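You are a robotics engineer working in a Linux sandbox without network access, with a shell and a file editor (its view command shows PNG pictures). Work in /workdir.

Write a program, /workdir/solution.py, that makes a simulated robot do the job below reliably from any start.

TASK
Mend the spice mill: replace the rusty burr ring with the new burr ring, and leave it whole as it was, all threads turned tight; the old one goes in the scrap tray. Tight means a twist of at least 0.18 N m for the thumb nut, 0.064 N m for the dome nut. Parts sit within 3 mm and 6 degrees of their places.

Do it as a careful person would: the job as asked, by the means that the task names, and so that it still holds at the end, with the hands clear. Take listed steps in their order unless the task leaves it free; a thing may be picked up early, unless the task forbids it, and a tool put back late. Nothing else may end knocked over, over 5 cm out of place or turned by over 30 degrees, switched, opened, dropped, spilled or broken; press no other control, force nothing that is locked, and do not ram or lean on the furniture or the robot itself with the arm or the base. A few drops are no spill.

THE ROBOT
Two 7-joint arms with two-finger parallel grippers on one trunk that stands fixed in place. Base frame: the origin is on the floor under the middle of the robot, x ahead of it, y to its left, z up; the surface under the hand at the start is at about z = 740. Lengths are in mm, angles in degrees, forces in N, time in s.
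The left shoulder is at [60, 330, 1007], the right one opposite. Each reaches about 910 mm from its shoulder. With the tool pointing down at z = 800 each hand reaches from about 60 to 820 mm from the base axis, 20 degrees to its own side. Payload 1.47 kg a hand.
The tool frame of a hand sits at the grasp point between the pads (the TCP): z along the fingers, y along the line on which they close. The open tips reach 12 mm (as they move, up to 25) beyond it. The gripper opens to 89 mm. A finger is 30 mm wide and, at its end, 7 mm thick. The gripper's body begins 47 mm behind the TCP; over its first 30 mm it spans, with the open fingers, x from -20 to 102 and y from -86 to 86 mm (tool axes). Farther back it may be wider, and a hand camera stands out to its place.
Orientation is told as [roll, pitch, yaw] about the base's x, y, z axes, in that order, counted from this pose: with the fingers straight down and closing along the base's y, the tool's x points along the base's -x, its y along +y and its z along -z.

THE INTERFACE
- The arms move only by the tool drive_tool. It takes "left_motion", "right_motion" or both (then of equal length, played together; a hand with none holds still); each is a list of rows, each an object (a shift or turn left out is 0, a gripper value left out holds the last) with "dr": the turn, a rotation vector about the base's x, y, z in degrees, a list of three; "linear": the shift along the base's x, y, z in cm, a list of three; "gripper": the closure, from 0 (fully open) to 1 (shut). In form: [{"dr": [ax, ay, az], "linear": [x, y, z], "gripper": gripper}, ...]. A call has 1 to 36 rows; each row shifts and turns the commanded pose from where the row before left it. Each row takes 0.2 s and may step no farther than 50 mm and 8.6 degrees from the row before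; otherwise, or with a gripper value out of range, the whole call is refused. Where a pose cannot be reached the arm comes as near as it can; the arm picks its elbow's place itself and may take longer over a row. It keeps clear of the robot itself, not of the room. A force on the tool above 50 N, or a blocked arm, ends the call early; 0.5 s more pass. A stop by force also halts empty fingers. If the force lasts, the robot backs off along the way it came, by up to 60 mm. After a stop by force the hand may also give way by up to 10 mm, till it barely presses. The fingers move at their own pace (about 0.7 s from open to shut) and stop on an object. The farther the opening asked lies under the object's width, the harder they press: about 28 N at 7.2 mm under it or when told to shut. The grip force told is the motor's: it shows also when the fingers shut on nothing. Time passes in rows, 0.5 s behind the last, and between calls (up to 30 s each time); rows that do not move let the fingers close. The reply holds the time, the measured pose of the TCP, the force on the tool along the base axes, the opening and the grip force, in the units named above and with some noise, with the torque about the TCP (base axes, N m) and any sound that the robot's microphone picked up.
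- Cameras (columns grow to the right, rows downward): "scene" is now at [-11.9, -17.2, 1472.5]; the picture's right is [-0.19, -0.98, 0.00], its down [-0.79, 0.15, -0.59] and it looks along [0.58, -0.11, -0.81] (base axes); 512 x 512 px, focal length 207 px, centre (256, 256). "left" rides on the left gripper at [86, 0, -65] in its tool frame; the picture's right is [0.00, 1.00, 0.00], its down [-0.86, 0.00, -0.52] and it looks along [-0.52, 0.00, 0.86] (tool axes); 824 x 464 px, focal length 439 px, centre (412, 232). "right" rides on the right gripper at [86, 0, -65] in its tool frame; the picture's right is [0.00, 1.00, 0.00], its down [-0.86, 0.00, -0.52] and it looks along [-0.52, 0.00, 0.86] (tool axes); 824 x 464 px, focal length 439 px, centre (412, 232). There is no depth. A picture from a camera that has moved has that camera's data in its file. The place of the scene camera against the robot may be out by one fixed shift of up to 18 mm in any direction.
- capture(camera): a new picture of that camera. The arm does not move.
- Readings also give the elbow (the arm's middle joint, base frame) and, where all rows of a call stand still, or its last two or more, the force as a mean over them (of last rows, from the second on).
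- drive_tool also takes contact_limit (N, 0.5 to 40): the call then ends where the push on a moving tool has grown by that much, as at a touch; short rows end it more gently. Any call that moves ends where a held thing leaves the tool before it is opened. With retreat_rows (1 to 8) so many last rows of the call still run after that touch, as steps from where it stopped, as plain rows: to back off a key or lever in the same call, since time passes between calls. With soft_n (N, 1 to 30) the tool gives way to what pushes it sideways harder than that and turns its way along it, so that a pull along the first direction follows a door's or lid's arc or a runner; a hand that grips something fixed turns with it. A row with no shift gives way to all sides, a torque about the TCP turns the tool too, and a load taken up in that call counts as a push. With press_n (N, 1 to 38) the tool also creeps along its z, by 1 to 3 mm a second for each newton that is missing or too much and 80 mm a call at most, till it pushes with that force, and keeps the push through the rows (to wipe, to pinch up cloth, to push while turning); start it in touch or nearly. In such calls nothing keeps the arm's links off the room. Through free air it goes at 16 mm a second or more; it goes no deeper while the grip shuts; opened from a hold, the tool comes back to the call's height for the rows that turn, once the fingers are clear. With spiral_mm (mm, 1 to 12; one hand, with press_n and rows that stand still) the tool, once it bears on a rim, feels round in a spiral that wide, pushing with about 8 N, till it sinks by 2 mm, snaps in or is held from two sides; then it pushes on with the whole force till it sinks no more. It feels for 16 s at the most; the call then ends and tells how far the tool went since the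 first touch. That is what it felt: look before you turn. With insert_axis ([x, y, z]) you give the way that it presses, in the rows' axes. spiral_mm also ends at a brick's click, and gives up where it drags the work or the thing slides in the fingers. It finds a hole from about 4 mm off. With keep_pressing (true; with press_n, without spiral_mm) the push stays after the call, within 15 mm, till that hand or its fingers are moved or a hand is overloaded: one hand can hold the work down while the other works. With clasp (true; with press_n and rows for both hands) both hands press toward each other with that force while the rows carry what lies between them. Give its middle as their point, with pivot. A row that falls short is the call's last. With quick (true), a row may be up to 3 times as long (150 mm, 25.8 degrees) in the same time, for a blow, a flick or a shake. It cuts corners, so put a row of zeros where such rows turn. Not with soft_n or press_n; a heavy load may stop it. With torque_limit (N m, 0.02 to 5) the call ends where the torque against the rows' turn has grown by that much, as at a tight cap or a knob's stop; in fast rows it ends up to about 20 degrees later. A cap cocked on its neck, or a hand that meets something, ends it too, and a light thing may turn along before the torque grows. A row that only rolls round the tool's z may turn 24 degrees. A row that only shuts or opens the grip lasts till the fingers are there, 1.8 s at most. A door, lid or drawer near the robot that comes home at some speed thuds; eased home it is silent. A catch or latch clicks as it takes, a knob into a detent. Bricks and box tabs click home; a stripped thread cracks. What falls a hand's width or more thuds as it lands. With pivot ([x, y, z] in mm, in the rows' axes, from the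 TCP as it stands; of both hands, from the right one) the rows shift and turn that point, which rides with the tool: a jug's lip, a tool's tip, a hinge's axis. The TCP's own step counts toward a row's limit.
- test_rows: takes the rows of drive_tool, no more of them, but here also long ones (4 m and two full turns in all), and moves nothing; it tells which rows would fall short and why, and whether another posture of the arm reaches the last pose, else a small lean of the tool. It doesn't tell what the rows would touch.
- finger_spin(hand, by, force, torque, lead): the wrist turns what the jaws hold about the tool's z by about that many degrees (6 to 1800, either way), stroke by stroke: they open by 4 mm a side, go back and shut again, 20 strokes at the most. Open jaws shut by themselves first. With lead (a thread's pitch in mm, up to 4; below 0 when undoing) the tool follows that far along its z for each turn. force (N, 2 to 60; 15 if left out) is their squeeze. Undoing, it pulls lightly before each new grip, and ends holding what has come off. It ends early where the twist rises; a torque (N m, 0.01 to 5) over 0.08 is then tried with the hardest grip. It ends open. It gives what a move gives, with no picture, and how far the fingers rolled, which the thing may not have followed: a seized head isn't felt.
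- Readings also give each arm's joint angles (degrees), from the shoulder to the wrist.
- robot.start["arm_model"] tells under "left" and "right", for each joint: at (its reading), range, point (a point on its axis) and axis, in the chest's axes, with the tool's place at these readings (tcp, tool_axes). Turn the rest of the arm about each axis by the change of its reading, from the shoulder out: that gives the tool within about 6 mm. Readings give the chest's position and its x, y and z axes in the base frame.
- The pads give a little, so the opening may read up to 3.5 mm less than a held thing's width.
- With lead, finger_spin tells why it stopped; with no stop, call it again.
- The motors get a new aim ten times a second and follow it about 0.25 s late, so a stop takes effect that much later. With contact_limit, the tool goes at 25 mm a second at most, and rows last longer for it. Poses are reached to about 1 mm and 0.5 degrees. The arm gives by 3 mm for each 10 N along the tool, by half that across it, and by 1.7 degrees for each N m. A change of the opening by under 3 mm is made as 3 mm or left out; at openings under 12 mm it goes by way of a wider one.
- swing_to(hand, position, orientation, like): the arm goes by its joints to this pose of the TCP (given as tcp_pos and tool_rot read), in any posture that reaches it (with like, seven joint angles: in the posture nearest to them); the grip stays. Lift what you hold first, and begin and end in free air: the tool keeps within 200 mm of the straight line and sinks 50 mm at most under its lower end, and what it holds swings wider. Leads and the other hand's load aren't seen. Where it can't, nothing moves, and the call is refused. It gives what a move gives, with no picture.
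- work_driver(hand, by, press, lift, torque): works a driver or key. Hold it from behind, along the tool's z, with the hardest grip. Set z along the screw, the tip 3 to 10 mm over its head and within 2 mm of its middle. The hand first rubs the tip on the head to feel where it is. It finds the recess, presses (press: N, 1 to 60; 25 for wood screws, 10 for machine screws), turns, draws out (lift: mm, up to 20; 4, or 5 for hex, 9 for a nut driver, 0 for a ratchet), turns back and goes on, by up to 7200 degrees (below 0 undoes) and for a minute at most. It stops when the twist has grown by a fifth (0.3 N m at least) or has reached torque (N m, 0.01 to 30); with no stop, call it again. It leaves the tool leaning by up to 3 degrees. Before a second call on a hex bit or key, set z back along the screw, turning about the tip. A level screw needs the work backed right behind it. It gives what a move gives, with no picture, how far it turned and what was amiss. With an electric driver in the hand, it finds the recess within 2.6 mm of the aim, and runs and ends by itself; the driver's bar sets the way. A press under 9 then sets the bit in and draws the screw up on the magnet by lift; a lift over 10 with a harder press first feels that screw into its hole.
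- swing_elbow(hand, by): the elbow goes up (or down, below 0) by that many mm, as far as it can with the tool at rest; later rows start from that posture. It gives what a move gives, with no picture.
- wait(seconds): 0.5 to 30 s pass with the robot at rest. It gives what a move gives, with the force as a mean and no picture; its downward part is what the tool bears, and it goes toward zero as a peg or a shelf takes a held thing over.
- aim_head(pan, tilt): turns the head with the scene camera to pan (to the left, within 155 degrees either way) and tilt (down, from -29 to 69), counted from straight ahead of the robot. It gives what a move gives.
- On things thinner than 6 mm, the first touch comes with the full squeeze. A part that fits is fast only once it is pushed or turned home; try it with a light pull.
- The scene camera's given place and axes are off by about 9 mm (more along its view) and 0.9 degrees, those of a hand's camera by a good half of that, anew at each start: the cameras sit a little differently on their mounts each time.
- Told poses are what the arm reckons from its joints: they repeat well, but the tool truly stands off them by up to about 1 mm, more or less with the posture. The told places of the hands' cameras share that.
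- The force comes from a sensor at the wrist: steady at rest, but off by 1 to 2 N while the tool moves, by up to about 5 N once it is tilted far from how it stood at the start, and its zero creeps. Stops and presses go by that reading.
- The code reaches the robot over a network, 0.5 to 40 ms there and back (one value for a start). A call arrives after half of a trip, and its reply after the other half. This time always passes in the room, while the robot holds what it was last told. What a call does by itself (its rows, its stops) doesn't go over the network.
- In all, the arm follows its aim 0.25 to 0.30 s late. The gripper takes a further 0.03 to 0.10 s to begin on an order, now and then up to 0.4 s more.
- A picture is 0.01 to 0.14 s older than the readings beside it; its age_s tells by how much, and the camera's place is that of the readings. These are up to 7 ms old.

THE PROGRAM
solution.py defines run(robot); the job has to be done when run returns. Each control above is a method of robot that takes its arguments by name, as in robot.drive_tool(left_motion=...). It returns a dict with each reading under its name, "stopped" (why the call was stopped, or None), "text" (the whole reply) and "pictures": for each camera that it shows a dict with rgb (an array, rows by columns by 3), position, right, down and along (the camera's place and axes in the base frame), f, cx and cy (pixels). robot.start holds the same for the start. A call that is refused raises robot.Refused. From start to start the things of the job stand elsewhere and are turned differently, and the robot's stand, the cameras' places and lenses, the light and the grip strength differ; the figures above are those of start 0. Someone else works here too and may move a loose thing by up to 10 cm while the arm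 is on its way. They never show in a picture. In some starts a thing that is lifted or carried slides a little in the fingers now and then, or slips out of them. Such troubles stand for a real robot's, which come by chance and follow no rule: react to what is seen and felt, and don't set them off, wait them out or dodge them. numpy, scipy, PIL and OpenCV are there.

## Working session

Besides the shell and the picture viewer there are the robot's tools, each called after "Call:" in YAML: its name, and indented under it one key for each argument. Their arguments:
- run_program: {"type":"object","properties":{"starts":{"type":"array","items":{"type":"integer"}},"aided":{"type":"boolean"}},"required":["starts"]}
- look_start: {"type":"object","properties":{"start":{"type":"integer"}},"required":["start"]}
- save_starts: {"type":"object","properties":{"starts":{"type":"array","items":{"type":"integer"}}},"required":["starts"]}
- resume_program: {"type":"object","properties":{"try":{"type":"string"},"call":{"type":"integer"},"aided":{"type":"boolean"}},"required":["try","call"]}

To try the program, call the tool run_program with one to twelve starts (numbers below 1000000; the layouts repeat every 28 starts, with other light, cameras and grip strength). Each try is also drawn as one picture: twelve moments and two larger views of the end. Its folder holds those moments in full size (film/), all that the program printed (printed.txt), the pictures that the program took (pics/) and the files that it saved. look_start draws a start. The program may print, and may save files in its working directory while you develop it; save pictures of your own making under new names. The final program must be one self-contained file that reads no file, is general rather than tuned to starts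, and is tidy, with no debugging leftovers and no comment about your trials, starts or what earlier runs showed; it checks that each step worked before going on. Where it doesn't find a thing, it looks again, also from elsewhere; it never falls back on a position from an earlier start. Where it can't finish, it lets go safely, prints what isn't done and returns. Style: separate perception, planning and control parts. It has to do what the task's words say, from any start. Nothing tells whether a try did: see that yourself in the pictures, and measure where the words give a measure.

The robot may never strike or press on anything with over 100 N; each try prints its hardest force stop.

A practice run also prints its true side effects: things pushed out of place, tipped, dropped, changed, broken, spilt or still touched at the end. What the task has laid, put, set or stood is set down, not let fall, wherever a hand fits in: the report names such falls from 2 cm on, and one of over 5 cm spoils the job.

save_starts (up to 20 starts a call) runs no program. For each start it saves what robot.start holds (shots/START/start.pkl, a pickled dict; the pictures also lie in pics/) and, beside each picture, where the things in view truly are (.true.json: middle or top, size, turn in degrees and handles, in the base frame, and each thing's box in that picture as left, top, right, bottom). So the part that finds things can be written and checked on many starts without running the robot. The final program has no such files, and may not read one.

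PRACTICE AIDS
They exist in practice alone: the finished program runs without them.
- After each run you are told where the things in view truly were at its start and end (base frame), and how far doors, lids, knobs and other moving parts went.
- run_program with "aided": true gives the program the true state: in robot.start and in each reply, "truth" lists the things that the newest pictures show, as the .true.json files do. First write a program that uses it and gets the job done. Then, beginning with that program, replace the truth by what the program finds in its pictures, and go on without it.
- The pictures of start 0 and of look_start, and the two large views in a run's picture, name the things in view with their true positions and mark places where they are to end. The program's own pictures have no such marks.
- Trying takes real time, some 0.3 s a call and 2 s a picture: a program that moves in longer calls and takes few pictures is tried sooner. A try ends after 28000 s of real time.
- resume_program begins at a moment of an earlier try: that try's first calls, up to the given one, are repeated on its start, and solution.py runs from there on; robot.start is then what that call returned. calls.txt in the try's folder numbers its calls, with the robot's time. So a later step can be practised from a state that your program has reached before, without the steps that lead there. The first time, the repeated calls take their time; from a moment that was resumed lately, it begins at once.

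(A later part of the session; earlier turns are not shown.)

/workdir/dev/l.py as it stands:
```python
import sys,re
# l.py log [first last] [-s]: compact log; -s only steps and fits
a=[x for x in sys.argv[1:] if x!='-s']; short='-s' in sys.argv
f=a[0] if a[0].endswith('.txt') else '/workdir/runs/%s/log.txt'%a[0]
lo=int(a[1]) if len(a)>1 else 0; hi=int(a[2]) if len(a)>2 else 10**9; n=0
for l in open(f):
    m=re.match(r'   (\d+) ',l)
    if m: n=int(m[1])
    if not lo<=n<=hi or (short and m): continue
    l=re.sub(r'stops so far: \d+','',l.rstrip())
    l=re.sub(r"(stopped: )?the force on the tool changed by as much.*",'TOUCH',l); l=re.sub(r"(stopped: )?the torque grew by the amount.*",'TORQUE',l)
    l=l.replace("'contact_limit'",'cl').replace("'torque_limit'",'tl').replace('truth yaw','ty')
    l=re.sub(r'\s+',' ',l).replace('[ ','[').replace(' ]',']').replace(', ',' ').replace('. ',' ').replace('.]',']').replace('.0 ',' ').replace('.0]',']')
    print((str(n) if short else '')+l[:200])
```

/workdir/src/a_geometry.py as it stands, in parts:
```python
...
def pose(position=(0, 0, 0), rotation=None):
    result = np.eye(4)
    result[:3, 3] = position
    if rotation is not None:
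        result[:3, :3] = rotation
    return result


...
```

Call:
run_program:
  starts: [112,114,115,116,117,123,127,128,131,134,138,13]
  aided: true

```text
start 112: the program ran to its end; ended at 8099 s after 8947 calls; force stops 0; side effects: none; picture: runs/020_start112/film.png
truly, at the start (base frame, mm): spice drawer middle [555.0, -5.0, 771.0], turned -180.0 degrees; burr spindle middle [555.0, -30.0, 861.0], turned -180.0 degrees; new burr ring middle [728.0, -49.0, 753.0], turned -87.0 degrees; hopper middle [555.0, -30.0, 858.0], turned -180.0 degrees; crank handle middle [513.0, -30.0, 912.0], turned -180.0 degrees; thumb nut middle [607.0, 22.0, 833.0], turned -180.0 degrees; thumb nut middle [503.0, -82.0, 833.0], turned -180.0 degrees; dome nut middle [555.0, -30.0, 911.0], turned -180.0 degrees; rusty burr ring middle [555.0, -30.0, 823.0], turned -180.0 degrees; scrap tray top [369.0, -139.0, 744.0], turned 180.0 degrees; mill leaflet middle [575.0, -308.0, 873.0], turned -180.0 degrees; scrap tray middle [369.0, -139.0, 753.0], turned 180.0 degrees; spice mill box middle [555.0, -30.0, 790.0], turned -180.0 degrees
truly, at the end (base frame, mm): spice drawer middle [525.0, -15.0, 771.0], turned 171.0 degrees; burr spindle middle [521.0, -39.0, 861.0], turned 151.0 degrees; new burr ring middle [521.0, -40.0, 823.0], turned -129.0 degrees; hopper middle [521.0, -40.0, 858.0], turned 171.0 degrees; crank handle middle [482.0, -25.0, 914.0], turned 160.0 degrees; thumb nut middle [579.0, 3.0, 835.0], turned 154.0 degrees; thumb nut middle [461.0, -83.0, 833.0], turned 84.0 degrees; dome nut middle [520.0, -39.0, 911.0], turned 80.0 degrees; rusty burr ring middle [369.0, -139.0, 757.0], turned 30.0 degrees; scrap tray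 top [369.0, -139.0, 744.0], turned 180.0 degrees; mill leaflet middle [575.0, -308.0, 873.0], turned -180.0 degrees
[426] Trying to take off the thumb nut: the thumb nut slipped out of the fingers.
[6082] Trying to put on the thumb nut: the thumb nut does not come tight.
[6100] Trying to put on the thumb nut: the mill was not where it had been seen.
[7666] The thumb nut is tight at 0.28 N m after 7.3 turns.
[7862] The thumb nut is tight at 0.31 N m after 3.8 turns.
[8934] The dome nut is tight at 0.22 N m after 8.7 turns.
[8947] The mill is mended, and the rusty ring is in the scrap tray.
[8947] t=8099

start 114: the program ran to its end; ended at 7833 s after 8196 calls; force stops 0; side effects: none; picture: runs/020_start114/film.png
truly, at the start (base frame, mm): spice drawer middle [555.0, 195.0, 771.0], turned -180.0 degrees; burr spindle middle [555.0, 170.0, 861.0], turned -180.0 degrees; new burr ring middle [581.0, 36.0, 753.0], turned 9.0 degrees; hopper middle [555.0, 170.0, 858.0], turned -180.0 degrees; crank handle middle [513.0, 170.0, 912.0], turned -180.0 degrees; thumb nut middle [607.0, 222.0, 833.0], turned -180.0 degrees; thumb nut middle [503.0, 118.0, 833.0], turned -180.0 degrees; dome nut middle [554.0, 170.0, 911.0], turned -180.0 degrees; rusty burr ring middle [555.0, 170.0, 823.0], turned -180.0 degrees; scrap tray top [375.0, 102.0, 744.0], turned -180.0 degrees; mill leaflet middle [575.0, -108.0, 873.0], turned -180.0 degrees; spice mill box middle [555.0, 170.0, 790.0], turned -180.0 degrees; scrap tray middle [375.0, 102.0, 753.0], turned -180.0 degrees
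truly, at the end (base frame, mm): burr spindle middle [551.0, 152.0, 861.0], turned 60.0 degrees; new burr ring middle [551.0, 151.0, 823.0], turned -133.0 degrees; hopper middle [551.0, 151.0, 858.0], turned 167.0 degrees; crank handle middle [534.0, 190.0, 912.0], turned 113.0 degrees; thumb nut middle [612.0, 190.0, 833.0], turned 113.0 degrees; thumb nut middle [488.0, 112.0, 833.0], turned 6.0 degrees; dome nut middle [551.0, 152.0, 911.0], turned -163.0 degrees; rusty burr ring middle [375.0, 101.0, 757.0], turned -30.0 degrees; scrap tray top [375.0, 102.0, 744.0], turned -180.0 degrees; folded yellow t-shirt middle [522.0, -547.0, 771.0], turned 1.0 degrees; folded yellow t-shirt middle [530.0, -536.0, 750.0], turned -1.0 degrees
[516] Trying to put on the hopper: the hopper was not between the fingers.
[1156] The thumb nut is tight at 0.36 N m after 6.2 turns.
[4150] The thumb nut is tight at 0.29 N m after 5.7 turns.
[5494] Trying to put on the dome nut: the dome nut does not come tight.
[5502] Trying to put on the dome nut: the dome nut was not between the fingers.
[5507] Trying to put on the dome nut: the dome nut was not between the fingers.
[5512] Trying to put on the dome nut: the dome nut was not between the fingers.
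[7459] Trying to put on the dome nut: the dome nut does not come tight.
[8175] Trying to put on the dome nut: the dome nut does not come tight.
[8187] Trying to put on the dome nut: the mill was not where it had been seen.
[8196] Not done: put on the dome nut; clear the hands
[8196] t=7833

start 115: the program ran to its end; ended at 8293 s after 9454 calls; force stops 0; side effects: none; picture: runs/020_start115/film.png
truly, at the start (base frame, mm): spice drawer middle [605.0, 45.0, 771.0], turned -180.0 degrees; burr spindle middle [605.0, 20.0, 861.0], turned -180.0 degrees; new burr ring middle [738.0, 69.0, 753.0], turned 30.0 degrees; hopper middle [605.0, 20.0, 858.0], turned -180.0 degrees; crank handle middle [563.0, 20.0, 912.0], turned -180.0 degrees; thumb nut middle [657.0, 72.0, 833.0], turned -180.0 degrees; thumb nut middle [553.0, -32.0, 833.0], turned -180.0 degrees; dome nut middle [605.0, 20.0, 911.0], turned -180.0 degrees; rusty burr ring middle [605.0, 20.0, 823.0], turned -180.0 degrees; scrap tray top [414.0, 8.0, 744.0], turned -167.0 degrees; scrap tray middle [414.0, 8.0, 753.0], turned -167.0 degrees; mill leaflet middle [625.0, -258.0, 873.0], turned -180.0 degrees; spice mill box middle [605.0, 20.0, 790.0], turned -180.0 degrees
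truly, at the end (base frame, mm): spice drawer middle [623.0, 52.0, 771.0], turned 177.0 degrees; burr spindle middle [623.0, 29.0, 883.0], turned 145.0 degrees; new burr ring middle [623.0, 29.0, 823.0], turned 57.0 degrees; hopper middle [624.0, 29.0, 858.0], turned 177.0 degrees; crank handle middle [585.0, 50.0, 933.0], turned 152.0 degrees; thumb nut middle [677.0, 78.0, 833.0], turned -105.0 degrees; thumb nut middle [568.0, -21.0, 833.0], turned 113.0 degrees; dome nut middle [622.0, 30.0, 932.0], turned -8.0 degrees; rusty burr ring middle [414.0, 8.0, 757.0], turned 163.0 degrees; scrap tray top [414.0, 8.0, 744.0], turned -167.0 degrees; mill leaflet middle [625.0, -258.0, 873.0], turned -180.0 degrees
[1486] The thumb nut is tight at 0.29 N m after 6.4 turns.
[1604] The thumb nut is tight at 0.37 N m after 3.5 turns.
[1606] Trying to put on the thumb nut: the thumb nut stands too high.
[7186] Trying to put on the thumb nut: the thumb nut does not come tight.
[7203] Trying to put on the thumb nut: the mill was not where it had been seen.
[8005] The thumb nut is tight at 0.36 N m after 6.2 turns.
[9404] Trying to put on the dome nut: the dome nut does not come tight.
[9413] Trying to put on the dome nut: the dome nut was not between the fingers.
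[9419] Trying to put on the dome nut: the dome nut was not between the fingers.
[9425] Trying to put on the dome nut: the dome nut was not between the fingers.
[9432] Trying to put on the dome nut: the dome nut was not between the fingers.
[9437] Trying to put on the dome nut: the dome nut was not between the fingers.
[9445] Trying to put on the dome nut: the dome nut was not between the fingers.
[9454] Not done: put on the dome nut; clear the hands
[9454] t=8293

start 116: the program ran to its end; ended at 1885 s after 1404 calls; force stops 0; side effects: spice nut0 on the floor; picture: runs/020_start116/film.png
truly, at the start (base frame, mm): spice drawer middle [655.0, -5.0, 771.0], turned -180.0 degrees; burr spindle middle [655.0, -30.0, 861.0], turned -180.0 degrees; new burr ring middle [812.0, -72.0, 753.0], turned 75.0 degrees; hopper middle [655.0, -30.0, 858.0], turned -180.0 degrees; crank handle middle [613.0, -30.0, 912.0], turned -180.0 degrees; thumb nut middle [707.0, 22.0, 833.0], turned -180.0 degrees; thumb nut middle [603.0, -82.0, 833.0], turned -180.0 degrees; dome nut middle [655.0, -30.0, 911.0], turned -180.0 degrees; rusty burr ring middle [655.0, -30.0, 823.0], turned -180.0 degrees; scrap tray top [461.0, -88.0, 744.0], turned 176.0 degrees; scrap tray middle [461.0, -88.0, 753.0], turned 176.0 degrees
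truly, at the end (base frame, mm): burr spindle middle [654.0, -28.0, 861.0], turned -178.0 degrees; new burr ring middle [654.0, -29.0, 823.0], turned 58.0 degrees; hopper middle [654.0, -28.0, 858.0], turned 179.0 degrees; crank handle middle [583.0, 98.0, 760.0], turned -30.0 degrees; thumb nut middle [601.0, -80.0, 833.0], turned -4.0 degrees; dome nut middle [726.0, -165.0, 750.0], turned -151.0 degrees; rusty burr ring middle [460.0, -87.0, 757.0], turned 146.0 degrees; scrap tray top [461.0, -88.0, 744.0], turned 176.0 degrees
[1170] The thumb nut is tight at 0.40 N m after 6.2 turns.
[1223] Trying to put on the thumb nut: found no good grip on the thumb nut.
[1268] Trying to put on the thumb nut: found no good grip on the thumb nut.
[1317] Trying to put on the thumb nut: found no good grip on the thumb nut.
[1366] Trying to put on the thumb nut: found no good grip on the thumb nut.
[1376] Trying to put on the thumb nut: the thumb nut slipped out of the fingers.
[1398] Trying to put on the thumb nut: found no way to take up the thumb nut.
[1398] Trying to put on the thumb nut: found no way to take up the thumb nut.
[1404] Not done: put on the thumb nut; put on the crank; put on the dome nut; clear the hands
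[1404] t=1885

start 117: the program ran to its end; ended at 4011 s after 4286 calls; force stops 0; side effects: none; picture: runs/020_start117/film.png
truly, at the start (base frame, mm): spice drawer middle [605.0, 195.0, 771.0], turned -180.0 degrees; burr spindle middle [605.0, 170.0, 861.0], turned -180.0 degrees; new burr ring middle [462.0, 155.0, 753.0], turned 101.0 degrees; hopper middle [605.0, 170.0, 858.0], turned -180.0 degrees; crank handle middle [563.0, 170.0, 912.0], turned -180.0 degrees; thumb nut middle [657.0, 222.0, 833.0], turned -180.0 degrees; thumb nut middle [553.0, 118.0, 833.0], turned -180.0 degrees; dome nut middle [605.0, 170.0, 911.0], turned -180.0 degrees; rusty burr ring middle [605.0, 170.0, 823.0], turned 180.0 degrees; scrap tray top [410.0, 55.0, 744.0], turned 175.0 degrees; mill leaflet middle [625.0, -109.0, 873.0], turned -180.0 degrees; scrap tray middle [410.0, 55.0, 753.0], turned 175.0 degrees; spice mill box middle [605.0, 170.0, 790.0], turned -180.0 degrees
truly, at the end (base frame, mm): spice drawer middle [605.0, 195.0, 771.0], turned 179.0 degrees; burr spindle middle [605.0, 171.0, 861.0], turned 164.0 degrees; new burr ring middle [605.0, 170.0, 823.0], turned 59.0 degrees; hopper middle [605.0, 171.0, 858.0], turned 179.0 degrees; crank handle middle [564.0, 176.0, 913.0], turned 172.0 degrees; thumb nut middle [657.0, 222.0, 833.0], turned 19.0 degrees; thumb nut middle [552.0, 119.0, 833.0], turned -21.0 degrees; dome nut middle [604.0, 171.0, 911.0], turned -75.0 degrees; rusty burr ring middle [409.0, 54.0, 757.0], turned 26.0 degrees; scrap tray top [410.0, 55.0, 744.0], turned 175.0 degrees; folded yellow t-shirt middle [572.0, -547.0, 771.0], turned 1.0 degrees; folded yellow t-shirt middle [579.0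, -536.0, 750.0], turned -1.0 degrees
[1341] The thumb nut is tight at 0.34 N m after 6.6 turns.
[3910] The thumb nut is tight at 0.29 N m after 6.1 turns.
[4276] The dome nut is tight at 0.27 N m after 6.7 turns.
[4286] The mill is mended, and the rusty ring is in the scrap tray.
[4286] t=4011

start 123: the program ran to its end; ended at 2147 s after 1659 calls; force stops 0; side effects: none; picture: runs/020_start123/film.png
truly, at the start (base frame, mm): spice drawer middle [655.0, -5.0, 771.0], turned -180.0 degrees; burr spindle middle [655.0, -30.0, 861.0], turned -180.0 degrees; new burr ring middle [793.0, 93.0, 753.0], turned 115.0 degrees; hopper middle [655.0, -30.0, 858.0], turned -180.0 degrees; crank handle middle [613.0, -30.0, 912.0], turned -180.0 degrees; thumb nut middle [707.0, 22.0, 833.0], turned -180.0 degrees; thumb nut middle [603.0, -82.0, 833.0], turned -180.0 degrees; dome nut middle [655.0, -30.0, 911.0], turned -180.0 degrees; rusty burr ring middle [655.0, -30.0, 823.0], turned 180.0 degrees; scrap tray top [477.0, -122.0, 744.0], turned -154.0 degrees; scrap tray middle [477.0, -122.0, 753.0], turned -154.0 degrees; spice mill box middle [655.0, -30.0, 790.0], turned -180.0 degrees
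truly, at the end (base frame, mm): hopper middle [654.0, -29.0, 858.0], turned 180.0 degrees; crank handle middle [583.0, 98.0, 760.0], turned -30.0 degrees; thumb nut middle [496.0, 24.0, 747.0], turned -126.0 degrees; thumb nut middle [602.0, -82.0, 833.0], turned -17.0 degrees; rusty burr ring middle [477.0, -122.0, 757.0], turned -34.0 degrees; scrap tray top [477.0, -122.0, 744.0], turned -154.0 degrees
[1298] The thumb nut is tight at 0.30 N m after 6.3 turns.
[1351] Trying to put on the thumb nut: found no good grip on the thumb nut.
[1401] Trying to put on the thumb nut: found no good grip on the thumb nut.
[1451] Trying to put on the thumb nut: found no good grip on the thumb nut.
[1500] Trying to put on the thumb nut: found no good grip on the thumb nut.
[1552] Trying to put on the thumb nut: found no good grip on the thumb nut.
[1603] Trying to put on the thumb nut: found no good grip on the thumb nut.
[1653] Trying to put on the thumb nut: found no good grip on the thumb nut.
[1659] Not done: put on the thumb nut; put on the crank; put on the dome nut; clear the hands
[1659] t=2147

start 127: the program ran to its end; ended at 8131 s after 8773 calls; force stops 0; side effects: spice box was pushed out of place; picture: runs/020_start127/film.png
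truly, at the start (base frame, mm): spice drawer middle [505.0, 195.0, 771.0], turned -180.0 degrees; burr spindle middle [505.0, 170.0, 861.0], turned -180.0 degrees; new burr ring middle [717.0, 234.0, 753.0], turned -29.0 degrees; hopper middle [505.0, 170.0, 858.0], turned -180.0 degrees; crank handle middle [463.0, 170.0, 912.0], turned -180.0 degrees; thumb nut middle [557.0, 222.0, 833.0], turned -180.0 degrees; thumb nut middle [453.0, 118.0, 833.0], turned -180.0 degrees; dome nut middle [505.0, 170.0, 911.0], turned -180.0 degrees; rusty burr ring middle [505.0, 170.0, 823.0], turned 180.0 degrees; scrap tray top [318.0, 133.0, 744.0], turned 168.0 degrees; mill leaflet middle [525.0, -109.0, 873.0], turned -180.0 degrees; spice mill box middle [505.0, 170.0, 790.0], turned -180.0 degrees; scrap tray middle [318.0, 133.0, 753.0], turned 168.0 degrees
truly, at the end (base frame, mm): spice drawer middle [492.0, 200.0, 783.0], turned 150.0 degrees; burr spindle middle [492.0, 172.0, 872.0], turned 163.0 degrees; new burr ring middle [487.0, 174.0, 834.0], turned 150.0 degrees; hopper middle [492.0, 172.0, 868.0], turned 150.0 degrees; crank handle middle [455.0, 182.0, 920.0], turned 162.0 degrees; thumb nut middle [558.0, 194.0, 835.0], turned -61.0 degrees; thumb nut middle [418.0, 154.0, 852.0], turned 19.0 degrees; dome nut middle [499.0, 167.0, 927.0], turned 11.0 degrees; rusty burr ring middle [312.0, 134.0, 757.0], turned -40.0 degrees; scrap tray top [312.0, 134.0, 744.0], turned 170.0 degrees; folded yellow t-shirt middle [472.0, -547.0, 771.0], turned 1.0 degrees; folded yellow t-shirt middle [479.0, -536.0, 750.0], turned -1.0 degrees; spice mill box middle [482.0, 177.0, 801.0], turned 150.0 degrees
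[495] Trying to put on the new burr ring: the new burr ring was not between the fingers.
[4175] Trying to put on the thumb nut: the thumb nut does not come tight.
[4187] Trying to put on the thumb nut: the mill was not where it had been seen.
[5212] The thumb nut is tight at 0.29 N m after 6.8 turns.
[5684] The thumb nut is tight at 0.21 N m after 1.5 turns.
[5687] Trying to put on the thumb nut: the thumb nut stands too high.
[5939] The thumb nut is tight at 0.28 N m after 6.2 turns.
[7236] Trying to put on the dome nut: the dome nut does not come tight.
[8636] Trying to put on the dome nut: the dome nut does not come tight.
[8645] Trying to put on the dome nut: the dome nut was not between the fingers.
[8712] Trying to put on the dome nut: the dome nut is not between the fingers.
[8724] Trying to put on the dome nut: the mill was not where it had been seen.
[8744] Trying to put on the dome nut: the left hand did not get where it was sent.
[8763] Trying to put on the dome nut: the left hand did not get where it was sent.
[8773] Not done: put on the dome nut; clear the hands
[8773] t=8131

start 128: the program did not end by itself; ended at 10821 s after 12350 calls; force stops 0; side effects: spice nut0 is still touched; picture: runs/020_start128/film.png
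truly, at the start (base frame, mm): spice drawer middle [705.0, 195.0, 771.0], turned -180.0 degrees; burr spindle middle [705.0, 170.0, 861.0], turned -180.0 degrees; new burr ring middle [861.0, 195.0, 753.0], turned -179.0 degrees; hopper middle [705.0, 170.0, 858.0], turned -180.0 degrees; crank handle middle [663.0, 170.0, 912.0], turned -180.0 degrees; thumb nut middle [757.0, 222.0, 833.0], turned -180.0 degrees; thumb nut middle [653.0, 118.0, 833.0], turned -180.0 degrees; dome nut middle [705.0, 170.0, 911.0], turned -180.0 degrees; scrap tray top [516.0, 74.0, 744.0], turned -169.0 degrees; scrap tray middle [516.0, 74.0, 753.0], turned -169.0 degrees
truly, at the end (base frame, mm): spice drawer middle [694.0, 202.0, 771.0], turned -175.0 degrees; burr spindle middle [696.0, 179.0, 861.0], turned -154.0 degrees; hopper middle [696.0, 180.0, 858.0], turned -176.0 degrees; crank handle middle [642.0, 35.0, 760.0], turned 30.0 degrees; thumb nut middle [744.0, 234.0, 833.0], turned 54.0 degrees; thumb nut middle [648.0, 123.0, 833.0], turned 28.0 degrees; dome nut middle [659.0, 298.0, 750.0], turned 51.0 degrees; rusty burr ring middle [516.0, 73.0, 757.0], turned 161.0 degrees; scrap tray top [516.0, 74.0, 744.0], turned -169.0 degrees; spice mill box middle [696.0, 179.0, 790.0], turned -176.0 degrees; scrap tray middle [516.0, 74.0, 753.0], turned -169.0 degrees; treat beaker middle [1045.0, 170.0, 782.0], turned -180.0 degrees; mill leaflet middle [725.0, -109.0, 873.0], turned -180.0 degrees; treat beaker middle [1045.0, 80.0, 782.0], turned -180.0 degrees; treat beaker middle [1045.0, -10.0, 782.0], turned -180.0 degrees
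[1321] The thumb nut is tight at 0.29 N m after 6.4 turns.
[5111] Trying to put on the thumb nut: the thumb nut does not come tight.
[5115] Trying to put on the thumb nut: the left hand did not get where it was sent.
[5407] Trying to put on the thumb nut: the thumb nut does not come off.
[8392] Trying to put on the thumb nut: the thumb nut does not come tight.
[8671] Trying to put on the thumb nut: the thumb nut does not come off.

start 131: the program ran to its end; ended at 1494 s after 562 calls; force stops 0; side effects: spice crank on the floor; picture: runs/020_start131/film.png
truly, at the start (base frame, mm): spice drawer middle [655.0, -5.0, 771.0], turned -180.0 degrees; burr spindle middle [655.0, -30.0, 861.0], turned -180.0 degrees; new burr ring middle [448.0, -32.0, 753.0], turned -150.0 degrees; hopper middle [655.0, -30.0, 858.0], turned -180.0 degrees; crank handle middle [613.0, -30.0, 912.0], turned -180.0 degrees; thumb nut middle [707.0, 22.0, 833.0], turned -180.0 degrees; thumb nut middle [603.0, -82.0, 833.0], turned -180.0 degrees; dome nut middle [655.0, -30.0, 911.0], turned -180.0 degrees; rusty burr ring middle [655.0, -30.0, 823.0], turned -180.0 degrees; scrap tray top [461.0, -136.0, 744.0], turned 176.0 degrees; scrap tray middle [461.0, -136.0, 753.0], turned 176.0 degrees; mill leaflet middle [675.0, -308.0, 873.0], turned -180.0 degrees; spice mill box middle [655.0, -30.0, 790.0], turned -180.0 degrees
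truly, at the end (base frame, mm): burr spindle middle [655.0, -30.0, 861.0], turned -178.0 degrees; new burr ring middle [448.0, -32.0, 753.0], turned -150.0 degrees; hopper middle [655.0, -30.0, 858.0], turned -180.0 degrees; crank handle middle [881.0, 131.0, 14.0], turned -25.0 degrees; thumb nut middle [707.0, 22.0, 833.0], turned -180.0 degrees; thumb nut middle [603.0, -82.0, 833.0], turned -180.0 degrees; dome nut middle [727.0, -167.0, 750.0], turned -152.0 degrees; rusty burr ring middle [655.0, -29.0, 823.0], turned -180.0 degrees; scrap tray top [461.0, -136.0, 744.0], turned 176.0 degrees
[144] Trying to take off the crank: the crank slipped out of the fingers.
[217] Trying to take off the crank: the crank was not found.
[281] Trying to take off the crank: the crank was not found.
[353] Trying to take off the crank: the crank was not found.
[420] Trying to take off the crank: the crank was not found.
[490] Trying to take off the crank: the crank was not found.
[558] Trying to take off the crank: the crank was not found.
[562] Not done: take off the crank; take off the thumb nut; take off the thumb nut; take off the hopper; take off the rusty burr ring; put on the new burr ring; put on the hopper; put on the thumb nut; put on the thumb nut; put on the crank; put on the dome nut; clear the hands
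[562] t=1494

start 134: the program ran to its end; ended at 1591 s after 1300 calls; force stops 0; side effects: spice nut0 is still touched; picture: runs/020_start134/film.png
truly, at the start (base frame, mm): spice drawer middle [505.0, 95.0, 771.0], turned -180.0 degrees; burr spindle middle [505.0, 70.0, 861.0], turned -180.0 degrees; new burr ring middle [673.0, -29.0, 753.0], turned 39.0 degrees; hopper middle [505.0, 70.0, 858.0], turned -180.0 degrees; crank handle middle [463.0, 70.0, 912.0], turned -180.0 degrees; thumb nut middle [557.0, 122.0, 833.0], turned -180.0 degrees; thumb nut middle [453.0, 18.0, 833.0], turned -180.0 degrees; dome nut middle [504.0, 70.0, 911.0], turned -180.0 degrees; rusty burr ring middle [505.0, 70.0, 823.0], turned -180.0 degrees; scrap tray top [329.0, 37.0, 744.0], turned 171.0 degrees; mill leaflet middle [567.0, -190.0, 873.0], turned -179.0 degrees; scrap tray middle [329.0, 37.0, 753.0], turned 171.0 degrees; spice mill box middle [505.0, 70.0, 790.0], turned -180.0 degrees
truly, at the end (base frame, mm): spice drawer middle [504.0, 96.0, 771.0], turned 179.0 degrees; burr spindle middle [504.0, 72.0, 861.0], turned -176.0 degrees; new burr ring middle [504.0, 71.0, 823.0], turned -61.0 degrees; hopper middle [504.0, 72.0, 858.0], turned 179.0 degrees; crank handle middle [385.0, 182.0, 760.0], turned 180.0 degrees; thumb nut middle [557.0, 126.0, 869.0], turned -131.0 degrees; thumb nut middle [451.0, 20.0, 833.0], turned 21.0 degrees; dome nut middle [641.0, 175.0, 750.0], turned -68.0 degrees; rusty burr ring middle [330.0, 36.0, 757.0], turned -159.0 degrees; scrap tray top [329.0, 37.0, 744.0], turned 171.0 degrees; spice mill box middle [504.0, 71.0, 790.0], turned 179.0 degrees; scrap tray middle [329.0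, 37.0, 753.0], turned 171.0 degrees; mill leaflet middle [567.0, -190.0, 873.0], turned -179.0 degrees; treat beaker middle [845.0, 70.0, 782.0], turned -180.0 degrees; treat beaker middle [845.0, -20.0, 782.0], turned -180.0 degrees; treat beaker middle [845.0, -110.0, 782.0], turned -180.0 degrees
[1285] The thumb nut is tight at 0.34 N m after 6.1 turns.
[1300] Trying to put on the thumb nut: the thumb nut has slid in the fingers.
[1300] Trying to put on the thumb nut: found no way to put the thumb nut down.
[1300] Trying to put on the thumb nut: found no way to put the thumb nut down.
[1300] Trying to put on the thumb nut: found no way to put the thumb nut down.
[1300] Trying to put on the thumb nut: found no way to put the thumb nut down.
[1300] Trying to put on the thumb nut: found no way to put the thumb nut down.
[1300] Trying to put on the thumb nut: found no way to put the thumb nut down.
[1300] Trying to let go safely: found no way to put the thumb nut down.
[1300] Trying to let go safely: found no way to put the thumb nut down.
[1300] Not done: put on the thumb nut; put on the crank; put on the dome nut; clear the hands
[1300] t=1591

start 138: the program ran to its end; ended at 3628 s after 3508 calls; force stops 0; side effects: none; picture: runs/020_start138/film.png
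truly, at the start (base frame, mm): spice drawer middle [655.0, 95.0, 771.0], turned -180.0 degrees; burr spindle middle [655.0, 70.0, 861.0], turned -180.0 degrees; new burr ring middle [649.0, -56.0, 753.0], turned 75.0 degrees; hopper middle [655.0, 70.0, 858.0], turned -180.0 degrees; crank handle middle [613.0, 70.0, 912.0], turned -180.0 degrees; thumb nut middle [707.0, 122.0, 833.0], turned -180.0 degrees; thumb nut middle [603.0, 18.0, 833.0], turned -180.0 degrees; dome nut middle [655.0, 70.0, 911.0], turned -180.0 degrees; rusty burr ring middle [655.0, 70.0, 823.0], turned 180.0 degrees; scrap tray top [476.0, 10.0, 744.0], turned 150.0 degrees; scrap tray middle [476.0, 10.0, 753.0], turned 150.0 degrees; mill leaflet middle [675.0, -209.0, 873.0], turned -180.0 degrees; spice mill box middle [655.0, 70.0, 790.0], turned -180.0 degrees
truly, at the end (base frame, mm): spice drawer middle [655.0, 94.0, 771.0], turned 179.0 degrees; burr spindle middle [655.0, 70.0, 862.0], turned 138.0 degrees; new burr ring middle [655.0, 69.0, 823.0], turned 59.0 degrees; hopper middle [655.0, 71.0, 858.0], turned 179.0 degrees; crank handle middle [620.0, 100.0, 904.0], turned 137.0 degrees; thumb nut middle [708.0, 120.0, 833.0], turned -148.0 degrees; thumb nut middle [601.0, 19.0, 833.0], turned 102.0 degrees; dome nut middle [654.0, 72.0, 916.0], turned -162.0 degrees; rusty burr ring middle [476.0, 9.0, 757.0], turned 151.0 degrees; scrap tray top [476.0, 10.0, 744.0], turned 150.0 degrees
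[1408] The thumb nut is tight at 0.28 N m after 6.4 turns.
[1891] The thumb nut is tight at 0.29 N m after 6.0 turns.
[3416] Trying to put on the dome nut: the dome nut does not come tight.
[3424] Trying to put on the dome nut: the dome nut was not between the fingers.
[3430] Trying to put on the dome nut: the dome nut was not between the fingers.
[3474] Trying to put on the dome nut: the dome nut slipped out of the fingers.
[3501] Trying to put on the dome nut: the crank was not seen.
[3502] Trying to put on the dome nut: the crank was not seen.
[3504] Trying to put on the dome nut: the crank was not seen.
[3508] Not done: put on the dome nut; clear the hands
[3508] t=3628

start 13: the program ran to its end; ended at 4308 s after 4467 calls; force stops 0; side effects: none; picture: runs/020_start13/film.png
truly, at the start (base frame, mm): spice drawer middle [555.0, 45.0, 771.0], turned -180.0 degrees; burr spindle middle [555.0, 20.0, 861.0], turned -180.0 degrees; new burr ring middle [746.0, -48.0, 753.0], turned 47.0 degrees; hopper middle [555.0, 20.0, 858.0], turned -180.0 degrees; crank handle middle [513.0, 20.0, 912.0], turned -180.0 degrees; thumb nut middle [607.0, 72.0, 833.0], turned -180.0 degrees; thumb nut middle [503.0, -32.0, 833.0], turned -180.0 degrees; dome nut middle [555.0, 20.0, 911.0], turned -180.0 degrees; rusty burr ring middle [555.0, 20.0, 823.0], turned -180.0 degrees; scrap tray top [386.0, -81.0, 744.0], turned 180.0 degrees; spice mill box middle [555.0, 20.0, 790.0], turned -180.0 degrees; mill leaflet middle [575.0, -258.0, 873.0], turned -180.0 degrees; scrap tray middle [386.0, -81.0, 753.0], turned 180.0 degrees
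truly, at the end (base frame, mm): burr spindle middle [557.0, 20.0, 861.0], turned 98.0 degrees; new burr ring middle [556.0, 19.0, 823.0], turned 59.0 degrees; hopper middle [556.0, 20.0, 858.0], turned 179.0 degrees; crank handle middle [548.0, 62.0, 912.0], turned 101.0 degrees; thumb nut middle [609.0, 71.0, 836.0], turned 74.0 degrees; thumb nut middle [503.0, -32.0, 833.0], turned -9.0 degrees; dome nut middle [556.0, 21.0, 911.0], turned -116.0 degrees; rusty burr ring middle [386.0, -81.0, 757.0], turned 150.0 degrees; scrap tray top [386.0, -81.0, 744.0], turned 180.0 degrees; mill leaflet middle [575.0, -258.0, 873.0], turned -180.0 degrees
[1230] The thumb nut is tight at 0.29 N m after 6.1 turns.
[1328] The thumb nut is tight at 0.36 N m after 2.9 turns.
[2706] Trying to put on the dome nut: the dome nut does not come tight.
[2716] Trying to put on the dome nut: the dome nut was not between the fingers.
[4458] The dome nut is tight at 0.40 N m after 9.1 turns.
[4467] The mill is mended, and the rusty ring is in the scrap tray.
[4467] t=4308
```

```bash
cd /workdir && df -h . | tail -1 && python dev/l.py 020_start117 -s | grep -n "screw_down\|PRINT" | head; python dev/l.py 020_start117 1345 1372 | grep -v '^ \*' | cut -c1-150
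```

```text
/dev/vda        252G  3.6G   78G   5% /
143:547== screw_down left thumb nut
144:1341PRINT The thumb nut is tight at 0.34 N m after 6.6 turns.
163:1359== screw_down left thumb nut
164:3910PRINT The thumb nut is tight at 0.29 N m after 6.1 turns.
210:3962== screw_down left dome nut
211:4276PRINT The dome nut is tight at 0.27 N m after 6.7 turns.
221:4286PRINT The mill is mended and the rusty ring is in the scrap tray.
222:4286PRINT t=4011
 1345 drive l n23 t1578 p[732.7 209.4 952.2] r[0.2 0.2 -179.9] F[0.3 -0.2 -0.1] Tz0.00 g35.1 j3=3
 1346 drive l n4 t1579 p[732.7 209.4 869.8] r[0.2 0.2 -179.9] F[0.5 0 -0.2] Tz0.01 g35.5 j3=3
 1347 drive l n13 {cl: 10} t1582 p[733.3 209.8 810] r[0.2 0.2 -180] F[0.5 -0.2 0] Tz0.00 g35.1 j3=2
 1348 capture left
 1349 drive l n2 t1584 p[731.2 210.3 800.2] r[0.2 0.2 -179.9] F[0.3 -0.2 0.1] Tz0.01 g35.1 j3=2
 1350 drive l n12 {cl: 5} t1586 p[730.8 210.3 764.9] r[0.2 0.2 -179.9] F[0.4 0 0] Tz0.01 g35.1 j3=2
 1351 drive l n1 t1587 p[730.9 210.5 765.2] r[0.2 0.2 -179.9] F[0.7 0.1 0.4] Tz0.01 g25.7 j3=2
 1352 drive l n4 t1589 p[731.2 210.5 787.4] r[0.2 0.2 -179.9] F[0.4 0 -0.3] Tz0.00 g25.7 j3=2
== insert left thumb nut
 1353 drive l n8 t1591 p[730.7 210.4 920.1] r[0.2 0.2 -180] F[0.7 -0.3 -0.4] Tz-0.01 g25.7 j3=2
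 1354 drive l n14 t1594 p[657.8 221.7 919.8] r[0.5 0.3 -95.6] F[0.3 -0.2 -0.5] Tz0.01 g25.7 j3=-12
 1355 drive l n8 {cl: 10} t1596 p[658 222 887.8] r[0.5 0.3 -95.6] F[0.6 -0.1 -0.4] Tz0.02 g25.7 j3=-12
 1356 capture left
 1357 drive l n2 t1598 p[657 219.2 883.5] r[0.5 0.3 -95.6] F[0.2 -0.2 -0.4] Tz0.01 g25.7 j3=-12
== sink left thumb nut [656.5 219.2 856.8] yaw -96 tilt 0
 1358 drive l n21 {cl: 3} t1602 p[656.1 219.3 857.1] r[0.4 0.3 -95.6] F[0.4 0 -0.3] Tz0.02 g25.7 j3=-12 stopped in row 19 (left hand): TOUCH
 1359 drive l n4 {cl: 3} t1603 p[656.1 219.3 857.1] r[0.3 0.3 -95.6] F[-0.2 0 0.1] Tz0.00 g25.7 j3=-12 stopped in row 2 (left hand): TOUCH
== screw_down left thumb nut
 1360 drive l n5 t1604 p[654.6 221.5 856.8] r[-0.3 -0.2 -175.6] F[-7.2 3 2.8] Tz0.00 g25.4 j3=2
 1361 drive l n1 t1606 p[654.7 221.6 856.9] r[-0.2 -0.2 -175.6] F[0.4 -0.2 0.1] Tz0.01 g35.1 j3=2
 1362 drive l n5 t1607 p[657.2 219.1 857.2] r[-0.2 0.4 -95.7] F[0.3 -0.1 -0.1] Tz0.01 g35.1 j3=-12
 1363 drive l n1 t1608 p[655.5 219.4 856.6] r[0.3 0.6 -95.8] F[0.3 0.8 0.4] Tz0.00 g35.1 j3=-12
 1364 drive l n1 t1610 p[655.9 219.3 856.6] r[0.3 0.6 -95.8] F[0.7 -0.2 0.1] Tz0.01 g24.2 j3=-12
 1365 drive l n5 t1611 p[653.9 221.6 856.3] r[-0.3 0.3 -175.9] F[-6.6 2.6 2.2] Tz0.04 g24.2 j3=2
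 1366 drive l n1 t1612 p[654.2 222.1 856.7] r[-0.3 0.3 -176] F[1.5 0.7 0.2] Tz0.04 g35.1 j3=2
 1367 drive l n5 t1614 p[655.9 219.4 857.6] r[0.4 0.4 -95.7] F[0.3 0.5 0.2] Tz-0.02 g35.1 j3=-12
 1368 drive l n1 t1615 p[656 219.2 856] r[0.4 0.4 -95.8] F[0.4 0.3 0.3] Tz-0.02 g35.1 j3=-12
 1369 drive l n1 t1616 p[656 219.1 856] r[0.4 0.4 -95.8] F[0.6 -0.1 -0.1] Tz0.01 g25.4 j3=-12
 1370 drive l n5 t1618 p[655.2 221.8 855.8] r[-0.3 0.4 -175.8] F[-2.6 3 0.6] Tz0.04 g24.2 j3=2
 1371 drive l n1 t1620 p[655.3 221.9 855.9] r[-0.3 0.5 -176] F[0.3 -0.1 0] Tz0.01 g35.1 j3=2
 1372 drive l n5 t1621 p[656.6 219.4 855.9] r[0.1 0.6 -95.5] F[0.5 0 0] Tz0.02 g35.1 j3=-12
```

```bash
cd /workdir && python dev/l.py 020_start117 1440 1490 | grep -v '^ \*' | sed 's/drive l //; s/stopped in row/row/; s/(left hand)//' | cut -c1-120; python dev/l.py 020_start117 1355 1357 | grep '^ \*'
```

```text
 1440 n1 t1689 p[655.2 219.1 855.2] r[0.2 0.5 -112.6] F[-4.3 2.2 1] Tz0.06 g24.6 j3=-9
 1441 n1 t1690 p[655 219.2 855.2] r[0.1 0.5 -115.2] F[-3.7 2 0.8] Tz0.05 g24.6 j3=-9
 1442 n1 t1691 p[655.1 219.2 855.2] r[0.1 0.5 -115.2] F[-4.1 2.1 0.9] Tz0.05 g24.6 j3=-9
 1443 n1 t1692 p[655.1 219.2 855.2] r[0.1 0.5 -115.2] F[-3.8 2 1] Tz0.05 g24.6 j3=-9
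 1444 n1 t1692 p[655.1 219.2 855.2] r[0.1 0.5 -115.2] F[-3.9 2.1 1] Tz0.05 g24.6 j3=-9
 1445 n1 t1693 p[655.1 219.2 855.2] r[0.1 0.5 -115.2] F[-3.8 2.2 1] Tz0.04 g24.6 j3=-9
 1446 n1 t1694 p[654.9 219.2 855.1] r[0.1 0.6 -117.9] F[-5.2 2.2 1.7] Tz0.05 g24.6 j3=-8
 1447 n1 t1695 p[654.9 219.2 855.2] r[0.1 0.6 -117.9] F[-3.7 1.9 1] Tz0.04 g24.6 j3=-8
 1448 n1 t1695 p[655 219.2 855.2] r[0.1 0.5 -117.9] F[-3.9 1.6 1] Tz0.05 g24.6 j3=-8
 1449 n1 t1696 p[655 219.2 855.1] r[0.1 0.5 -117.9] F[-3.9 1.7 1.1] Tz0.05 g24.6 j3=-8
 1450 n1 t1697 p[655 219.2 855.1] r[0.1 0.5 -117.9] F[-4 1.8 1.1] Tz0.05 g24.6 j3=-8
 1451 n1 t1698 p[654.9 219.3 855.1] r[0.1 0.6 -120.3] F[-4.2 1.9 0.8] Tz0.04 g24.6 j3=-8
 1452 n1 t1698 p[654.9 219.3 855.1] r[0 0.5 -120.3] F[-3.8 1.8 0.8] Tz0.04 g24.6 j3=-8
 1453 n1 t1699 p[654.9 219.3 855.1] r[0 0.5 -120.3] F[-3.8 1.9 1] Tz0.05 g24.2 j3=-8
 1454 n1 t1700 p[654.9 219.3 855.1] r[0 0.5 -120.3] F[-3.7 1.7 0.9] Tz0.06 g24.2 j3=-8
 1455 n1 t1701 p[654.9 219.3 855.1] r[0 0.5 -120.3] F[-3.9 1.8 0.8] Tz0.05 g24.2 j3=-8
 1456 n1 t1701 p[654.8 219.4 855.2] r[0 0.6 -122.7] F[-3.8 1.9 0.9] Tz0.04 g24.2 j3=-8
 1457 n1 t1702 p[654.8 219.4 855.2] r[0 0.6 -122.7] F[-3.6 2.1 0.7] Tz0.04 g24.2 j3=-8
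 1458 n1 t1703 p[654.8 219.4 855.2] r[-0.1 0.6 -122.7] F[-3.6 2 0.8] Tz0.04 g24.2 j3=-8
 1459 n1 t1704 p[654.8 219.4 855.2] r[-0.1 0.6 -122.7] F[-3.7 2 0.8] Tz0.04 g24.2 j3=-8
 1460 n1 t1704 p[654.8 219.4 855.2] r[-0.1 0.6 -122.7] F[-3.7 2 0.7] Tz0.05 g24.2 j3=-8
 1461 n1 t1705 p[654.7 219.5 855.2] r[0 0.7 -125.3] F[-3.5 2.1 0.2] Tz0.04 g24.2 j3=-7
 1462 n1 t1706 p[654.7 219.5 855.2] r[-0.1 0.6 -125.3] F[-3.8 2.2 0.6] Tz0.04 g24.2 j3=-7
 1463 n1 t1706 p[654.7 219.5 855.2] r[-0.1 0.6 -125.3] F[-3.9 2.5 0.9] Tz0.04 g24.2 j3=-7
 1464 n1 t1707 p[654.7 219.5 855.2] r[-0.1 0.6 -125.3] F[-4 2.5 0.9] Tz0.04 g24.2 j3=-7
 1465 n1 t1708 p[654.7 219.4 855.2] r[-0.1 0.6 -125.3] F[-3.6 2.2 0.8] Tz0.05 g24.2 j3=-7
 1466 n1 t1709 p[654.6 219.5 855.2] r[-0.1 0.7 -128] F[-4.1 2 0.8] Tz0.04 g24.2 j3=-7
 1467 n1 t1710 p[654.6 219.5 855.2] r[-0.2 0.7 -128] F[-4 2 0.8] Tz0.04 g24.2 j3=-7
 1468 n1 t1710 p[654.6 219.5 855.2] r[-0.2 0.7 -128] F[-3.7 2 1] Tz0.05 g24.2 j3=-7
 1469 n1 t1711 p[654.6 219.5 855.2] r[-0.2 0.7 -128] F[-3.4 1.9 0.7] Tz0.04 g24.2 j3=-7
 1470 n1 t1712 p[654.6 219.5 855.2] r[-0.2 0.6 -128] F[-3.5 1.8 0.8] Tz0.04 g24.2 j3=-7
 1471 n1 t1712 p[654.4 219.6 855.1] r[-0.1 0.8 -130.3] F[-3.8 1.7 0.9] Tz0.05 g24.2 j3=-6
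 1472 n1 t1713 p[654.4 219.6 855.2] r[-0.1 0.8 -130.4] F[-4.3 1.8 1] Tz0.04 g24.2 j3=-6
 1473 n1 t1714 p[654.4 219.6 855.2] r[0 0.9 -130.4] F[-4 1.9 0.9] Tz0.03 g24.2 j3=-6
 1474 n1 t1715 p[654.4 219.6 855.2] r[0 0.9 -130.4] F[-4.5 1.8 0.9] Tz0.04 g24.2 j3=-6
 1475 n1 t1716 p[654.4 219.6 855.2] r[0.1 0.9 -130.4] F[-4.2 1.9 0.7] Tz0.04 g24.2 j3=-6
 1476 n1 t1716 p[654.3 219.7 855.2] r[0.1 0.8 -132.7] F[-4 1.9 0.3] Tz0.04 g24.2 j3=-6
 1477 n1 t1717 p[654.4 219.7 855.2] r[0 0.8 -132.7] F[-4.1 2 0.5] Tz0.03 g24.2 j3=-6
 1478 n1 t1718 p[654.4 219.7 855.2] r[0 0.8 -132.7] F[-3.8 2 0.7] Tz0.03 g24.2 j3=-6
 1479 n1 t1718 p[654.4 219.7 855.1] r[-0.1 0.7 -132.7] F[-4 1.8 0.7] Tz0.05 g24.2 j3=-6
 1480 n1 t1719 p[654.4 219.7 855.2] r[-0.1 0.7 -132.7] F[-4 2 1] Tz0.06 g24.2 j3=-6
 1481 n1 t1720 p[654.3 219.8 855.1] r[-0.1 0.6 -135.1] F[-4.1 2.5 0.5] Tz0.04 g24.2 j3=-6
 1482 n1 t1721 p[654.4 219.7 855.1] r[-0.2 0.6 -135.2] F[-3.9 2.4 0.5] Tz0.02 g24.2 j3=-6
 1483 n1 t1721 p[654.3 219.7 855.1] r[-0.2 0.7 -135.4] F[-3 2 0.7] Tz0.04 g24.2 j3=-6
 1484 n1 t1722 p[654.3 219.7 855.1] r[-0.1 0.8 -135.6] F[-4 2.2 0.6] Tz0.04 g24.2 j3=-6
 1485 n1 t1723 p[654.3 219.7 855.1] r[-0.1 0.8 -135.6] F[-4.2 2.2 0.7] Tz0.03 g24.2 j3=-5
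 1486 n1 t1724 p[654.2 219.9 854.9] r[-0.1 0.7 -137.7] F[-5.2 3.4 0.9] Tz0.05 g24.2 j3=-5
 1487 n1 t1724 p[654.3 219.9 854.9] r[-0.1 0.7 -137.7] F[-4.8 3.3 1] Tz0.04 g24.2 j3=-5
 1488 n1 t1725 p[654.3 219.9 854.9] r[-0.1 0.6 -137.7] F[-4.6 3.4 0.9] Tz0.05 g24.2 j3=-5
 1489 n1 t1726 p[654.3 219.9 854.9] r[-0.2 0.6 -137.7] F[-4.5 3.4 0.8] Tz0.04 g24.2 j3=-5
 1490 n1 t1727 p[654.3 219.9 854.9] r[-0.2 0.6 -137.7] F[-4.5 3.3 1] Tz0.05 g24.2 j3=-5
 * fit_among -> seen([658.3 224.1 862.4] yaw 24.1 tilt 0.4 sup 0.85/172) 0.1s
 * refit_held thumb nut ->  ERR [-0.7 0.1 -0.6] ty 49 tilt 0 0.1s
 * fit_among -> seen([604 169.9 821.4] yaw -0.7 tilt 0 sup 0.61/178) 0.0s
```

```bash
cd /workdir && cat dev/mech.py | sed -n '/def unscrew/,/def run/p' | head -120
```

```text
def unscrew(h,rig,span,dia,name):
    turns=0
    for more in (5.9,.5,.5,.5,.5,1):
        n=int(round(more*360/span)); one=[G(dia-9)]+h.roll(span)+[{},G(dia+9)]+h.roll(-span)+[{'linear':[0,0,span/3600]}]
        per=36//len(one)
        for i in range(0,n,per): h.drive(one*min(per,n-i))
        turns+=n*span/360; h.grip(dia-9); z=h.aim.copy(); st=h.by(9,step=1.5,contact_limit=2.5 if 'dome' in name else 4); log('turns',turns); rig.tr(name,'spindle')
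        if not st and ('thumb' in name or turns>6.6): return
        h.move(z,step=3); h.grip(dia+9)
def screw(h,rig,span,dia,name,target,other=None):
    z0=h.aim[2,3]
    for i in range(int(9*360/span)):
        h.drive([G(dia-4)]); st=h.drive(h.roll(-span,15),torque_limit=0.08); h.log('stroke %d'%i)
        if i%4==0 or st: rig.tr(name)
        y=yaw_of(h.aim)
        if i==0 and not st: y0=y+span
        if st and i*span>3*360:
            h.grip(dia-12)
            for k in range(14):
                T=[]
                for j in range(3): h.drive([{},{}]); T.append(float(h.get('torque')[2]))
                log('tq',round(yaw_of(h.pose),1),T,other.get('mean force') if other else '',other.get('torque') if other else '');rig.tr(name,*(['spindle','crank'] if other else []))
                if np.mean(T)>target: break
                h.drive(h.roll(-2.5))
            return
        h.drive([G(dia+9)]+h.roll((y0-y)%360 if st else span)+[{'linear':[0,0,-span/3600]}])
def setdown(h,goal,z,opening):
    travel(h,shift(0,0,8)@goal,z,step=25); h.by(-14,step=1.2,contact_limit=3); p=h.aim.copy(); h.grip(opening); h.by(70); return p
def pickup(h,goal,z,opening,closed,name):
    travel(h,shift(0,0,40)@goal,z,gap=opening); h.snap(name+'_table'); h.move(shift(0,0,8)@goal); h.move(goal,step=3,contact_limit=5); h.grip(closed)
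def insert(h,rig,goal,above,z,name,names,limit=4,**sp):
    travel(h,shift(0,0,above+6)@goal,z,step=25); h.snap(name+'_over'); rig.tr(*names)
    st=h.by(-above-9,step=1.2,contact_limit=limit); rig.tr(*names); log('left to go',h.pose[2,3]-goal[2,3])
    if h.pose[2,3]-goal[2,3]>sp.pop('ok',2):
        h.snap(name+'_stuck'); h.drive([{}]*3,press_n=8,spiral_mm=3,insert_axis=[0,0,-1]); h.log('spiral'); rig.tr(*names); log('left to go',h.pose[2,3]-goal[2,3])
    h.snap(name+'_in')
def run(robot):
```

```bash
cd /workdir && cat > dev/ll <<'EOF'
#!/bin/bash
# ll run first last [every]
python /workdir/dev/l.py $1 $2 $3 | sed 's/drive l //; s/drive r /R /; s/stopped in row/row/; s/(left hand)//; s/(right hand)//; s/ j3=[-0-9]*//; s/the commanded pose.*//' | awk -v e=${4:-1} '(NR-1)%e==0 || /^==|PRINT|\*/' | cut -c1-${W:-135}
EOF
chmod +x dev/ll; dev/ll 020_start13 1244 1252;  dev/ll 020_start13 1296 1330 | grep -v "g3[0-9]"
```

```text
 1244 n8 {cl: 10} t1492 p[606.7 73.3 887.1] r[0.3 0.2 -95] F[-1.1 0.5 0.8] Tz0.01 g24
 1245 capture left
 * fit_among -> seen([607 75.9 861.3] yaw -5.3 tilt 0.2 sup 0.86/150) 0.1s
 * refit_held thumb nut ->  ERR [0 -0.1 -0.7] ty 18 tilt 0 0.1s
 * fit_among -> seen([555.2 21.2 822.1] yaw 0.1 tilt 0 sup 0.60/186) 0.0s
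 1246 n2 t1494 p[606.4 71.1 884.2] r[0.3 0.2 -95] F[-0.6 0.4 0.5] Tz0.01 g24
== sink left thumb nut [606.9 70.8 857.9] yaw -95 tilt 0
 1247 n21 {cl: 3} t1497 p[607.2 70.8 865.5] r[0.3 0.2 -95] F[-0.5 0.4 1.3] Tz0.02 g24 row 14 : TOUCH
 1248 n10 {cl: 3} t1498 p[607.2 70.8 865.5] r[0.3 0.2 -95] F[-0.5 0.3 1.6] Tz0.01 g24 row 3 : TOUCH
 1249 n3 {'press_n': 6 'spiral_mm': 3} t1503 p[606.2 69.7 857.3] r[-0.1 0.3 -95] F[-0.5 0.4 1.7] Tz0.03 g24 the left tool went since th
== screw_down left thumb nut
 1250 n5 t1504 p[603.6 72.4 857] r[-0.2 -0.4 -175.1] F[-8.7 5.9 4.2] Tz0.04 g24
 1251 n1 t1506 p[603.7 72.7 857] r[-0.2 -0.4 -175.3] F[-0.1 0.8 0.8] Tz0.02 g34.8
 1252 n5 t1507 p[606.5 70.2 857] r[0 0 -94.9] F[-0.7 0.8 1.3] Tz-0.01 g35.2
 1299 n1 t1572 p[606 68.9 855] r[-0.2 0.4 -94.8] F[0.2 7.5 1.3] Tz-0.08 g24.4
 1300 n5 t1574 p[603.1 71.9 854.7] r[-1.3 -0.7 -174.2] F[-9.8 13.5 6.6] Tz0.09 g24
 1305 n1 t1580 p[606.4 69.1 854.9] r[-0.1 0.1 -94.9] F[-0.1 8.5 1.6] Tz-0.15 g25.6
 1306 n5 t1582 p[603.9 70.1 854.5] r[-1.2 -0.7 -173.6] F[-5.7 10.6 4.9] Tz0.35 g24
 1307 n2 t1583 p[604.4 70.2 854.4] r[-1.3 -0.9 -174.9] F[-5.3 10.5 4.9] Tz0.50 g24.4
 1318 n1 t1593 p[608.2 68.1 855.8] r[0.2 0.5 -94.5] F[3.5 6.1 0.7] Tz-0.11 g25.2
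 1319 n15 {tl: 0.08} t1598 p[605 70.4 855] r[-0.9 -0.1 -174.6] F[-0.9 0.9 1.2] Tz0.04 g24 row 15 : TORQUE
 1320 n1 t1599 p[605 70.4 855] r[-0.9 -0.1 -174.8] F[-0.6 0.9 0.8] Tz0.04 g24
 1321 n1 t1600 p[605 70.4 855] r[-0.9 -0.1 -174.8] F[-0.4 0.9 0.7] Tz0.05 g24
 1322 n1 t1600 p[605 70.4 855] r[-0.9 -0.1 -174.8] F[-0.7 0.7 0.9] Tz0.05 g24
 1323 n1 t1601 p[605 70.4 855] r[-0.9 -0.1 -174.8] F[-0.7 0.7 0.6] Tz0.04 g24
 1324 n1 t1602 p[605 70.4 855] r[-0.9 -0.1 -174.8] F[-0.6 0.8 0.6] Tz0.05 g24
 1325 n1 t1603 p[605 70.4 855] r[-0.9 -0.1 -174.8] F[-0.5 0.7 0.5] Tz0.04 g24
 1326 n1 t1603 p[605 70.4 855] r[-1 -0.1 -174.8] F[-0.5 0.8 0.8] Tz0.05 g24
 1327 n1 t1604 p[605 70.4 855] r[-1 0 -174.8] F[-0.5 0.8 0.6] Tz0.04 g24
PRINT The thumb nut is tight at 0.36 N m after 2.9 turns.
== check_seat left thumb nut
== check_mill left
 1330 capture left
 * fit_among -> seen([555.4 19.5 821.4] yaw -0.3 tilt 0 sup 0.50/219) 0.1s
 * fit_among -> seen([608 70.8 828.4] yaw -0.3 tilt 0.2 sup 0.75/164) 0.0s
 * see_on_seat thumb nut -> seen([608 70.8 828.4] yaw -0.3 tilt 0.2 sup 0.75/164) ERR [-0.4 0.2 -3.6] ty 74 tilt 0 0.0s
== put_on crank
== recover crank
== fetch crank
== send_home right
```

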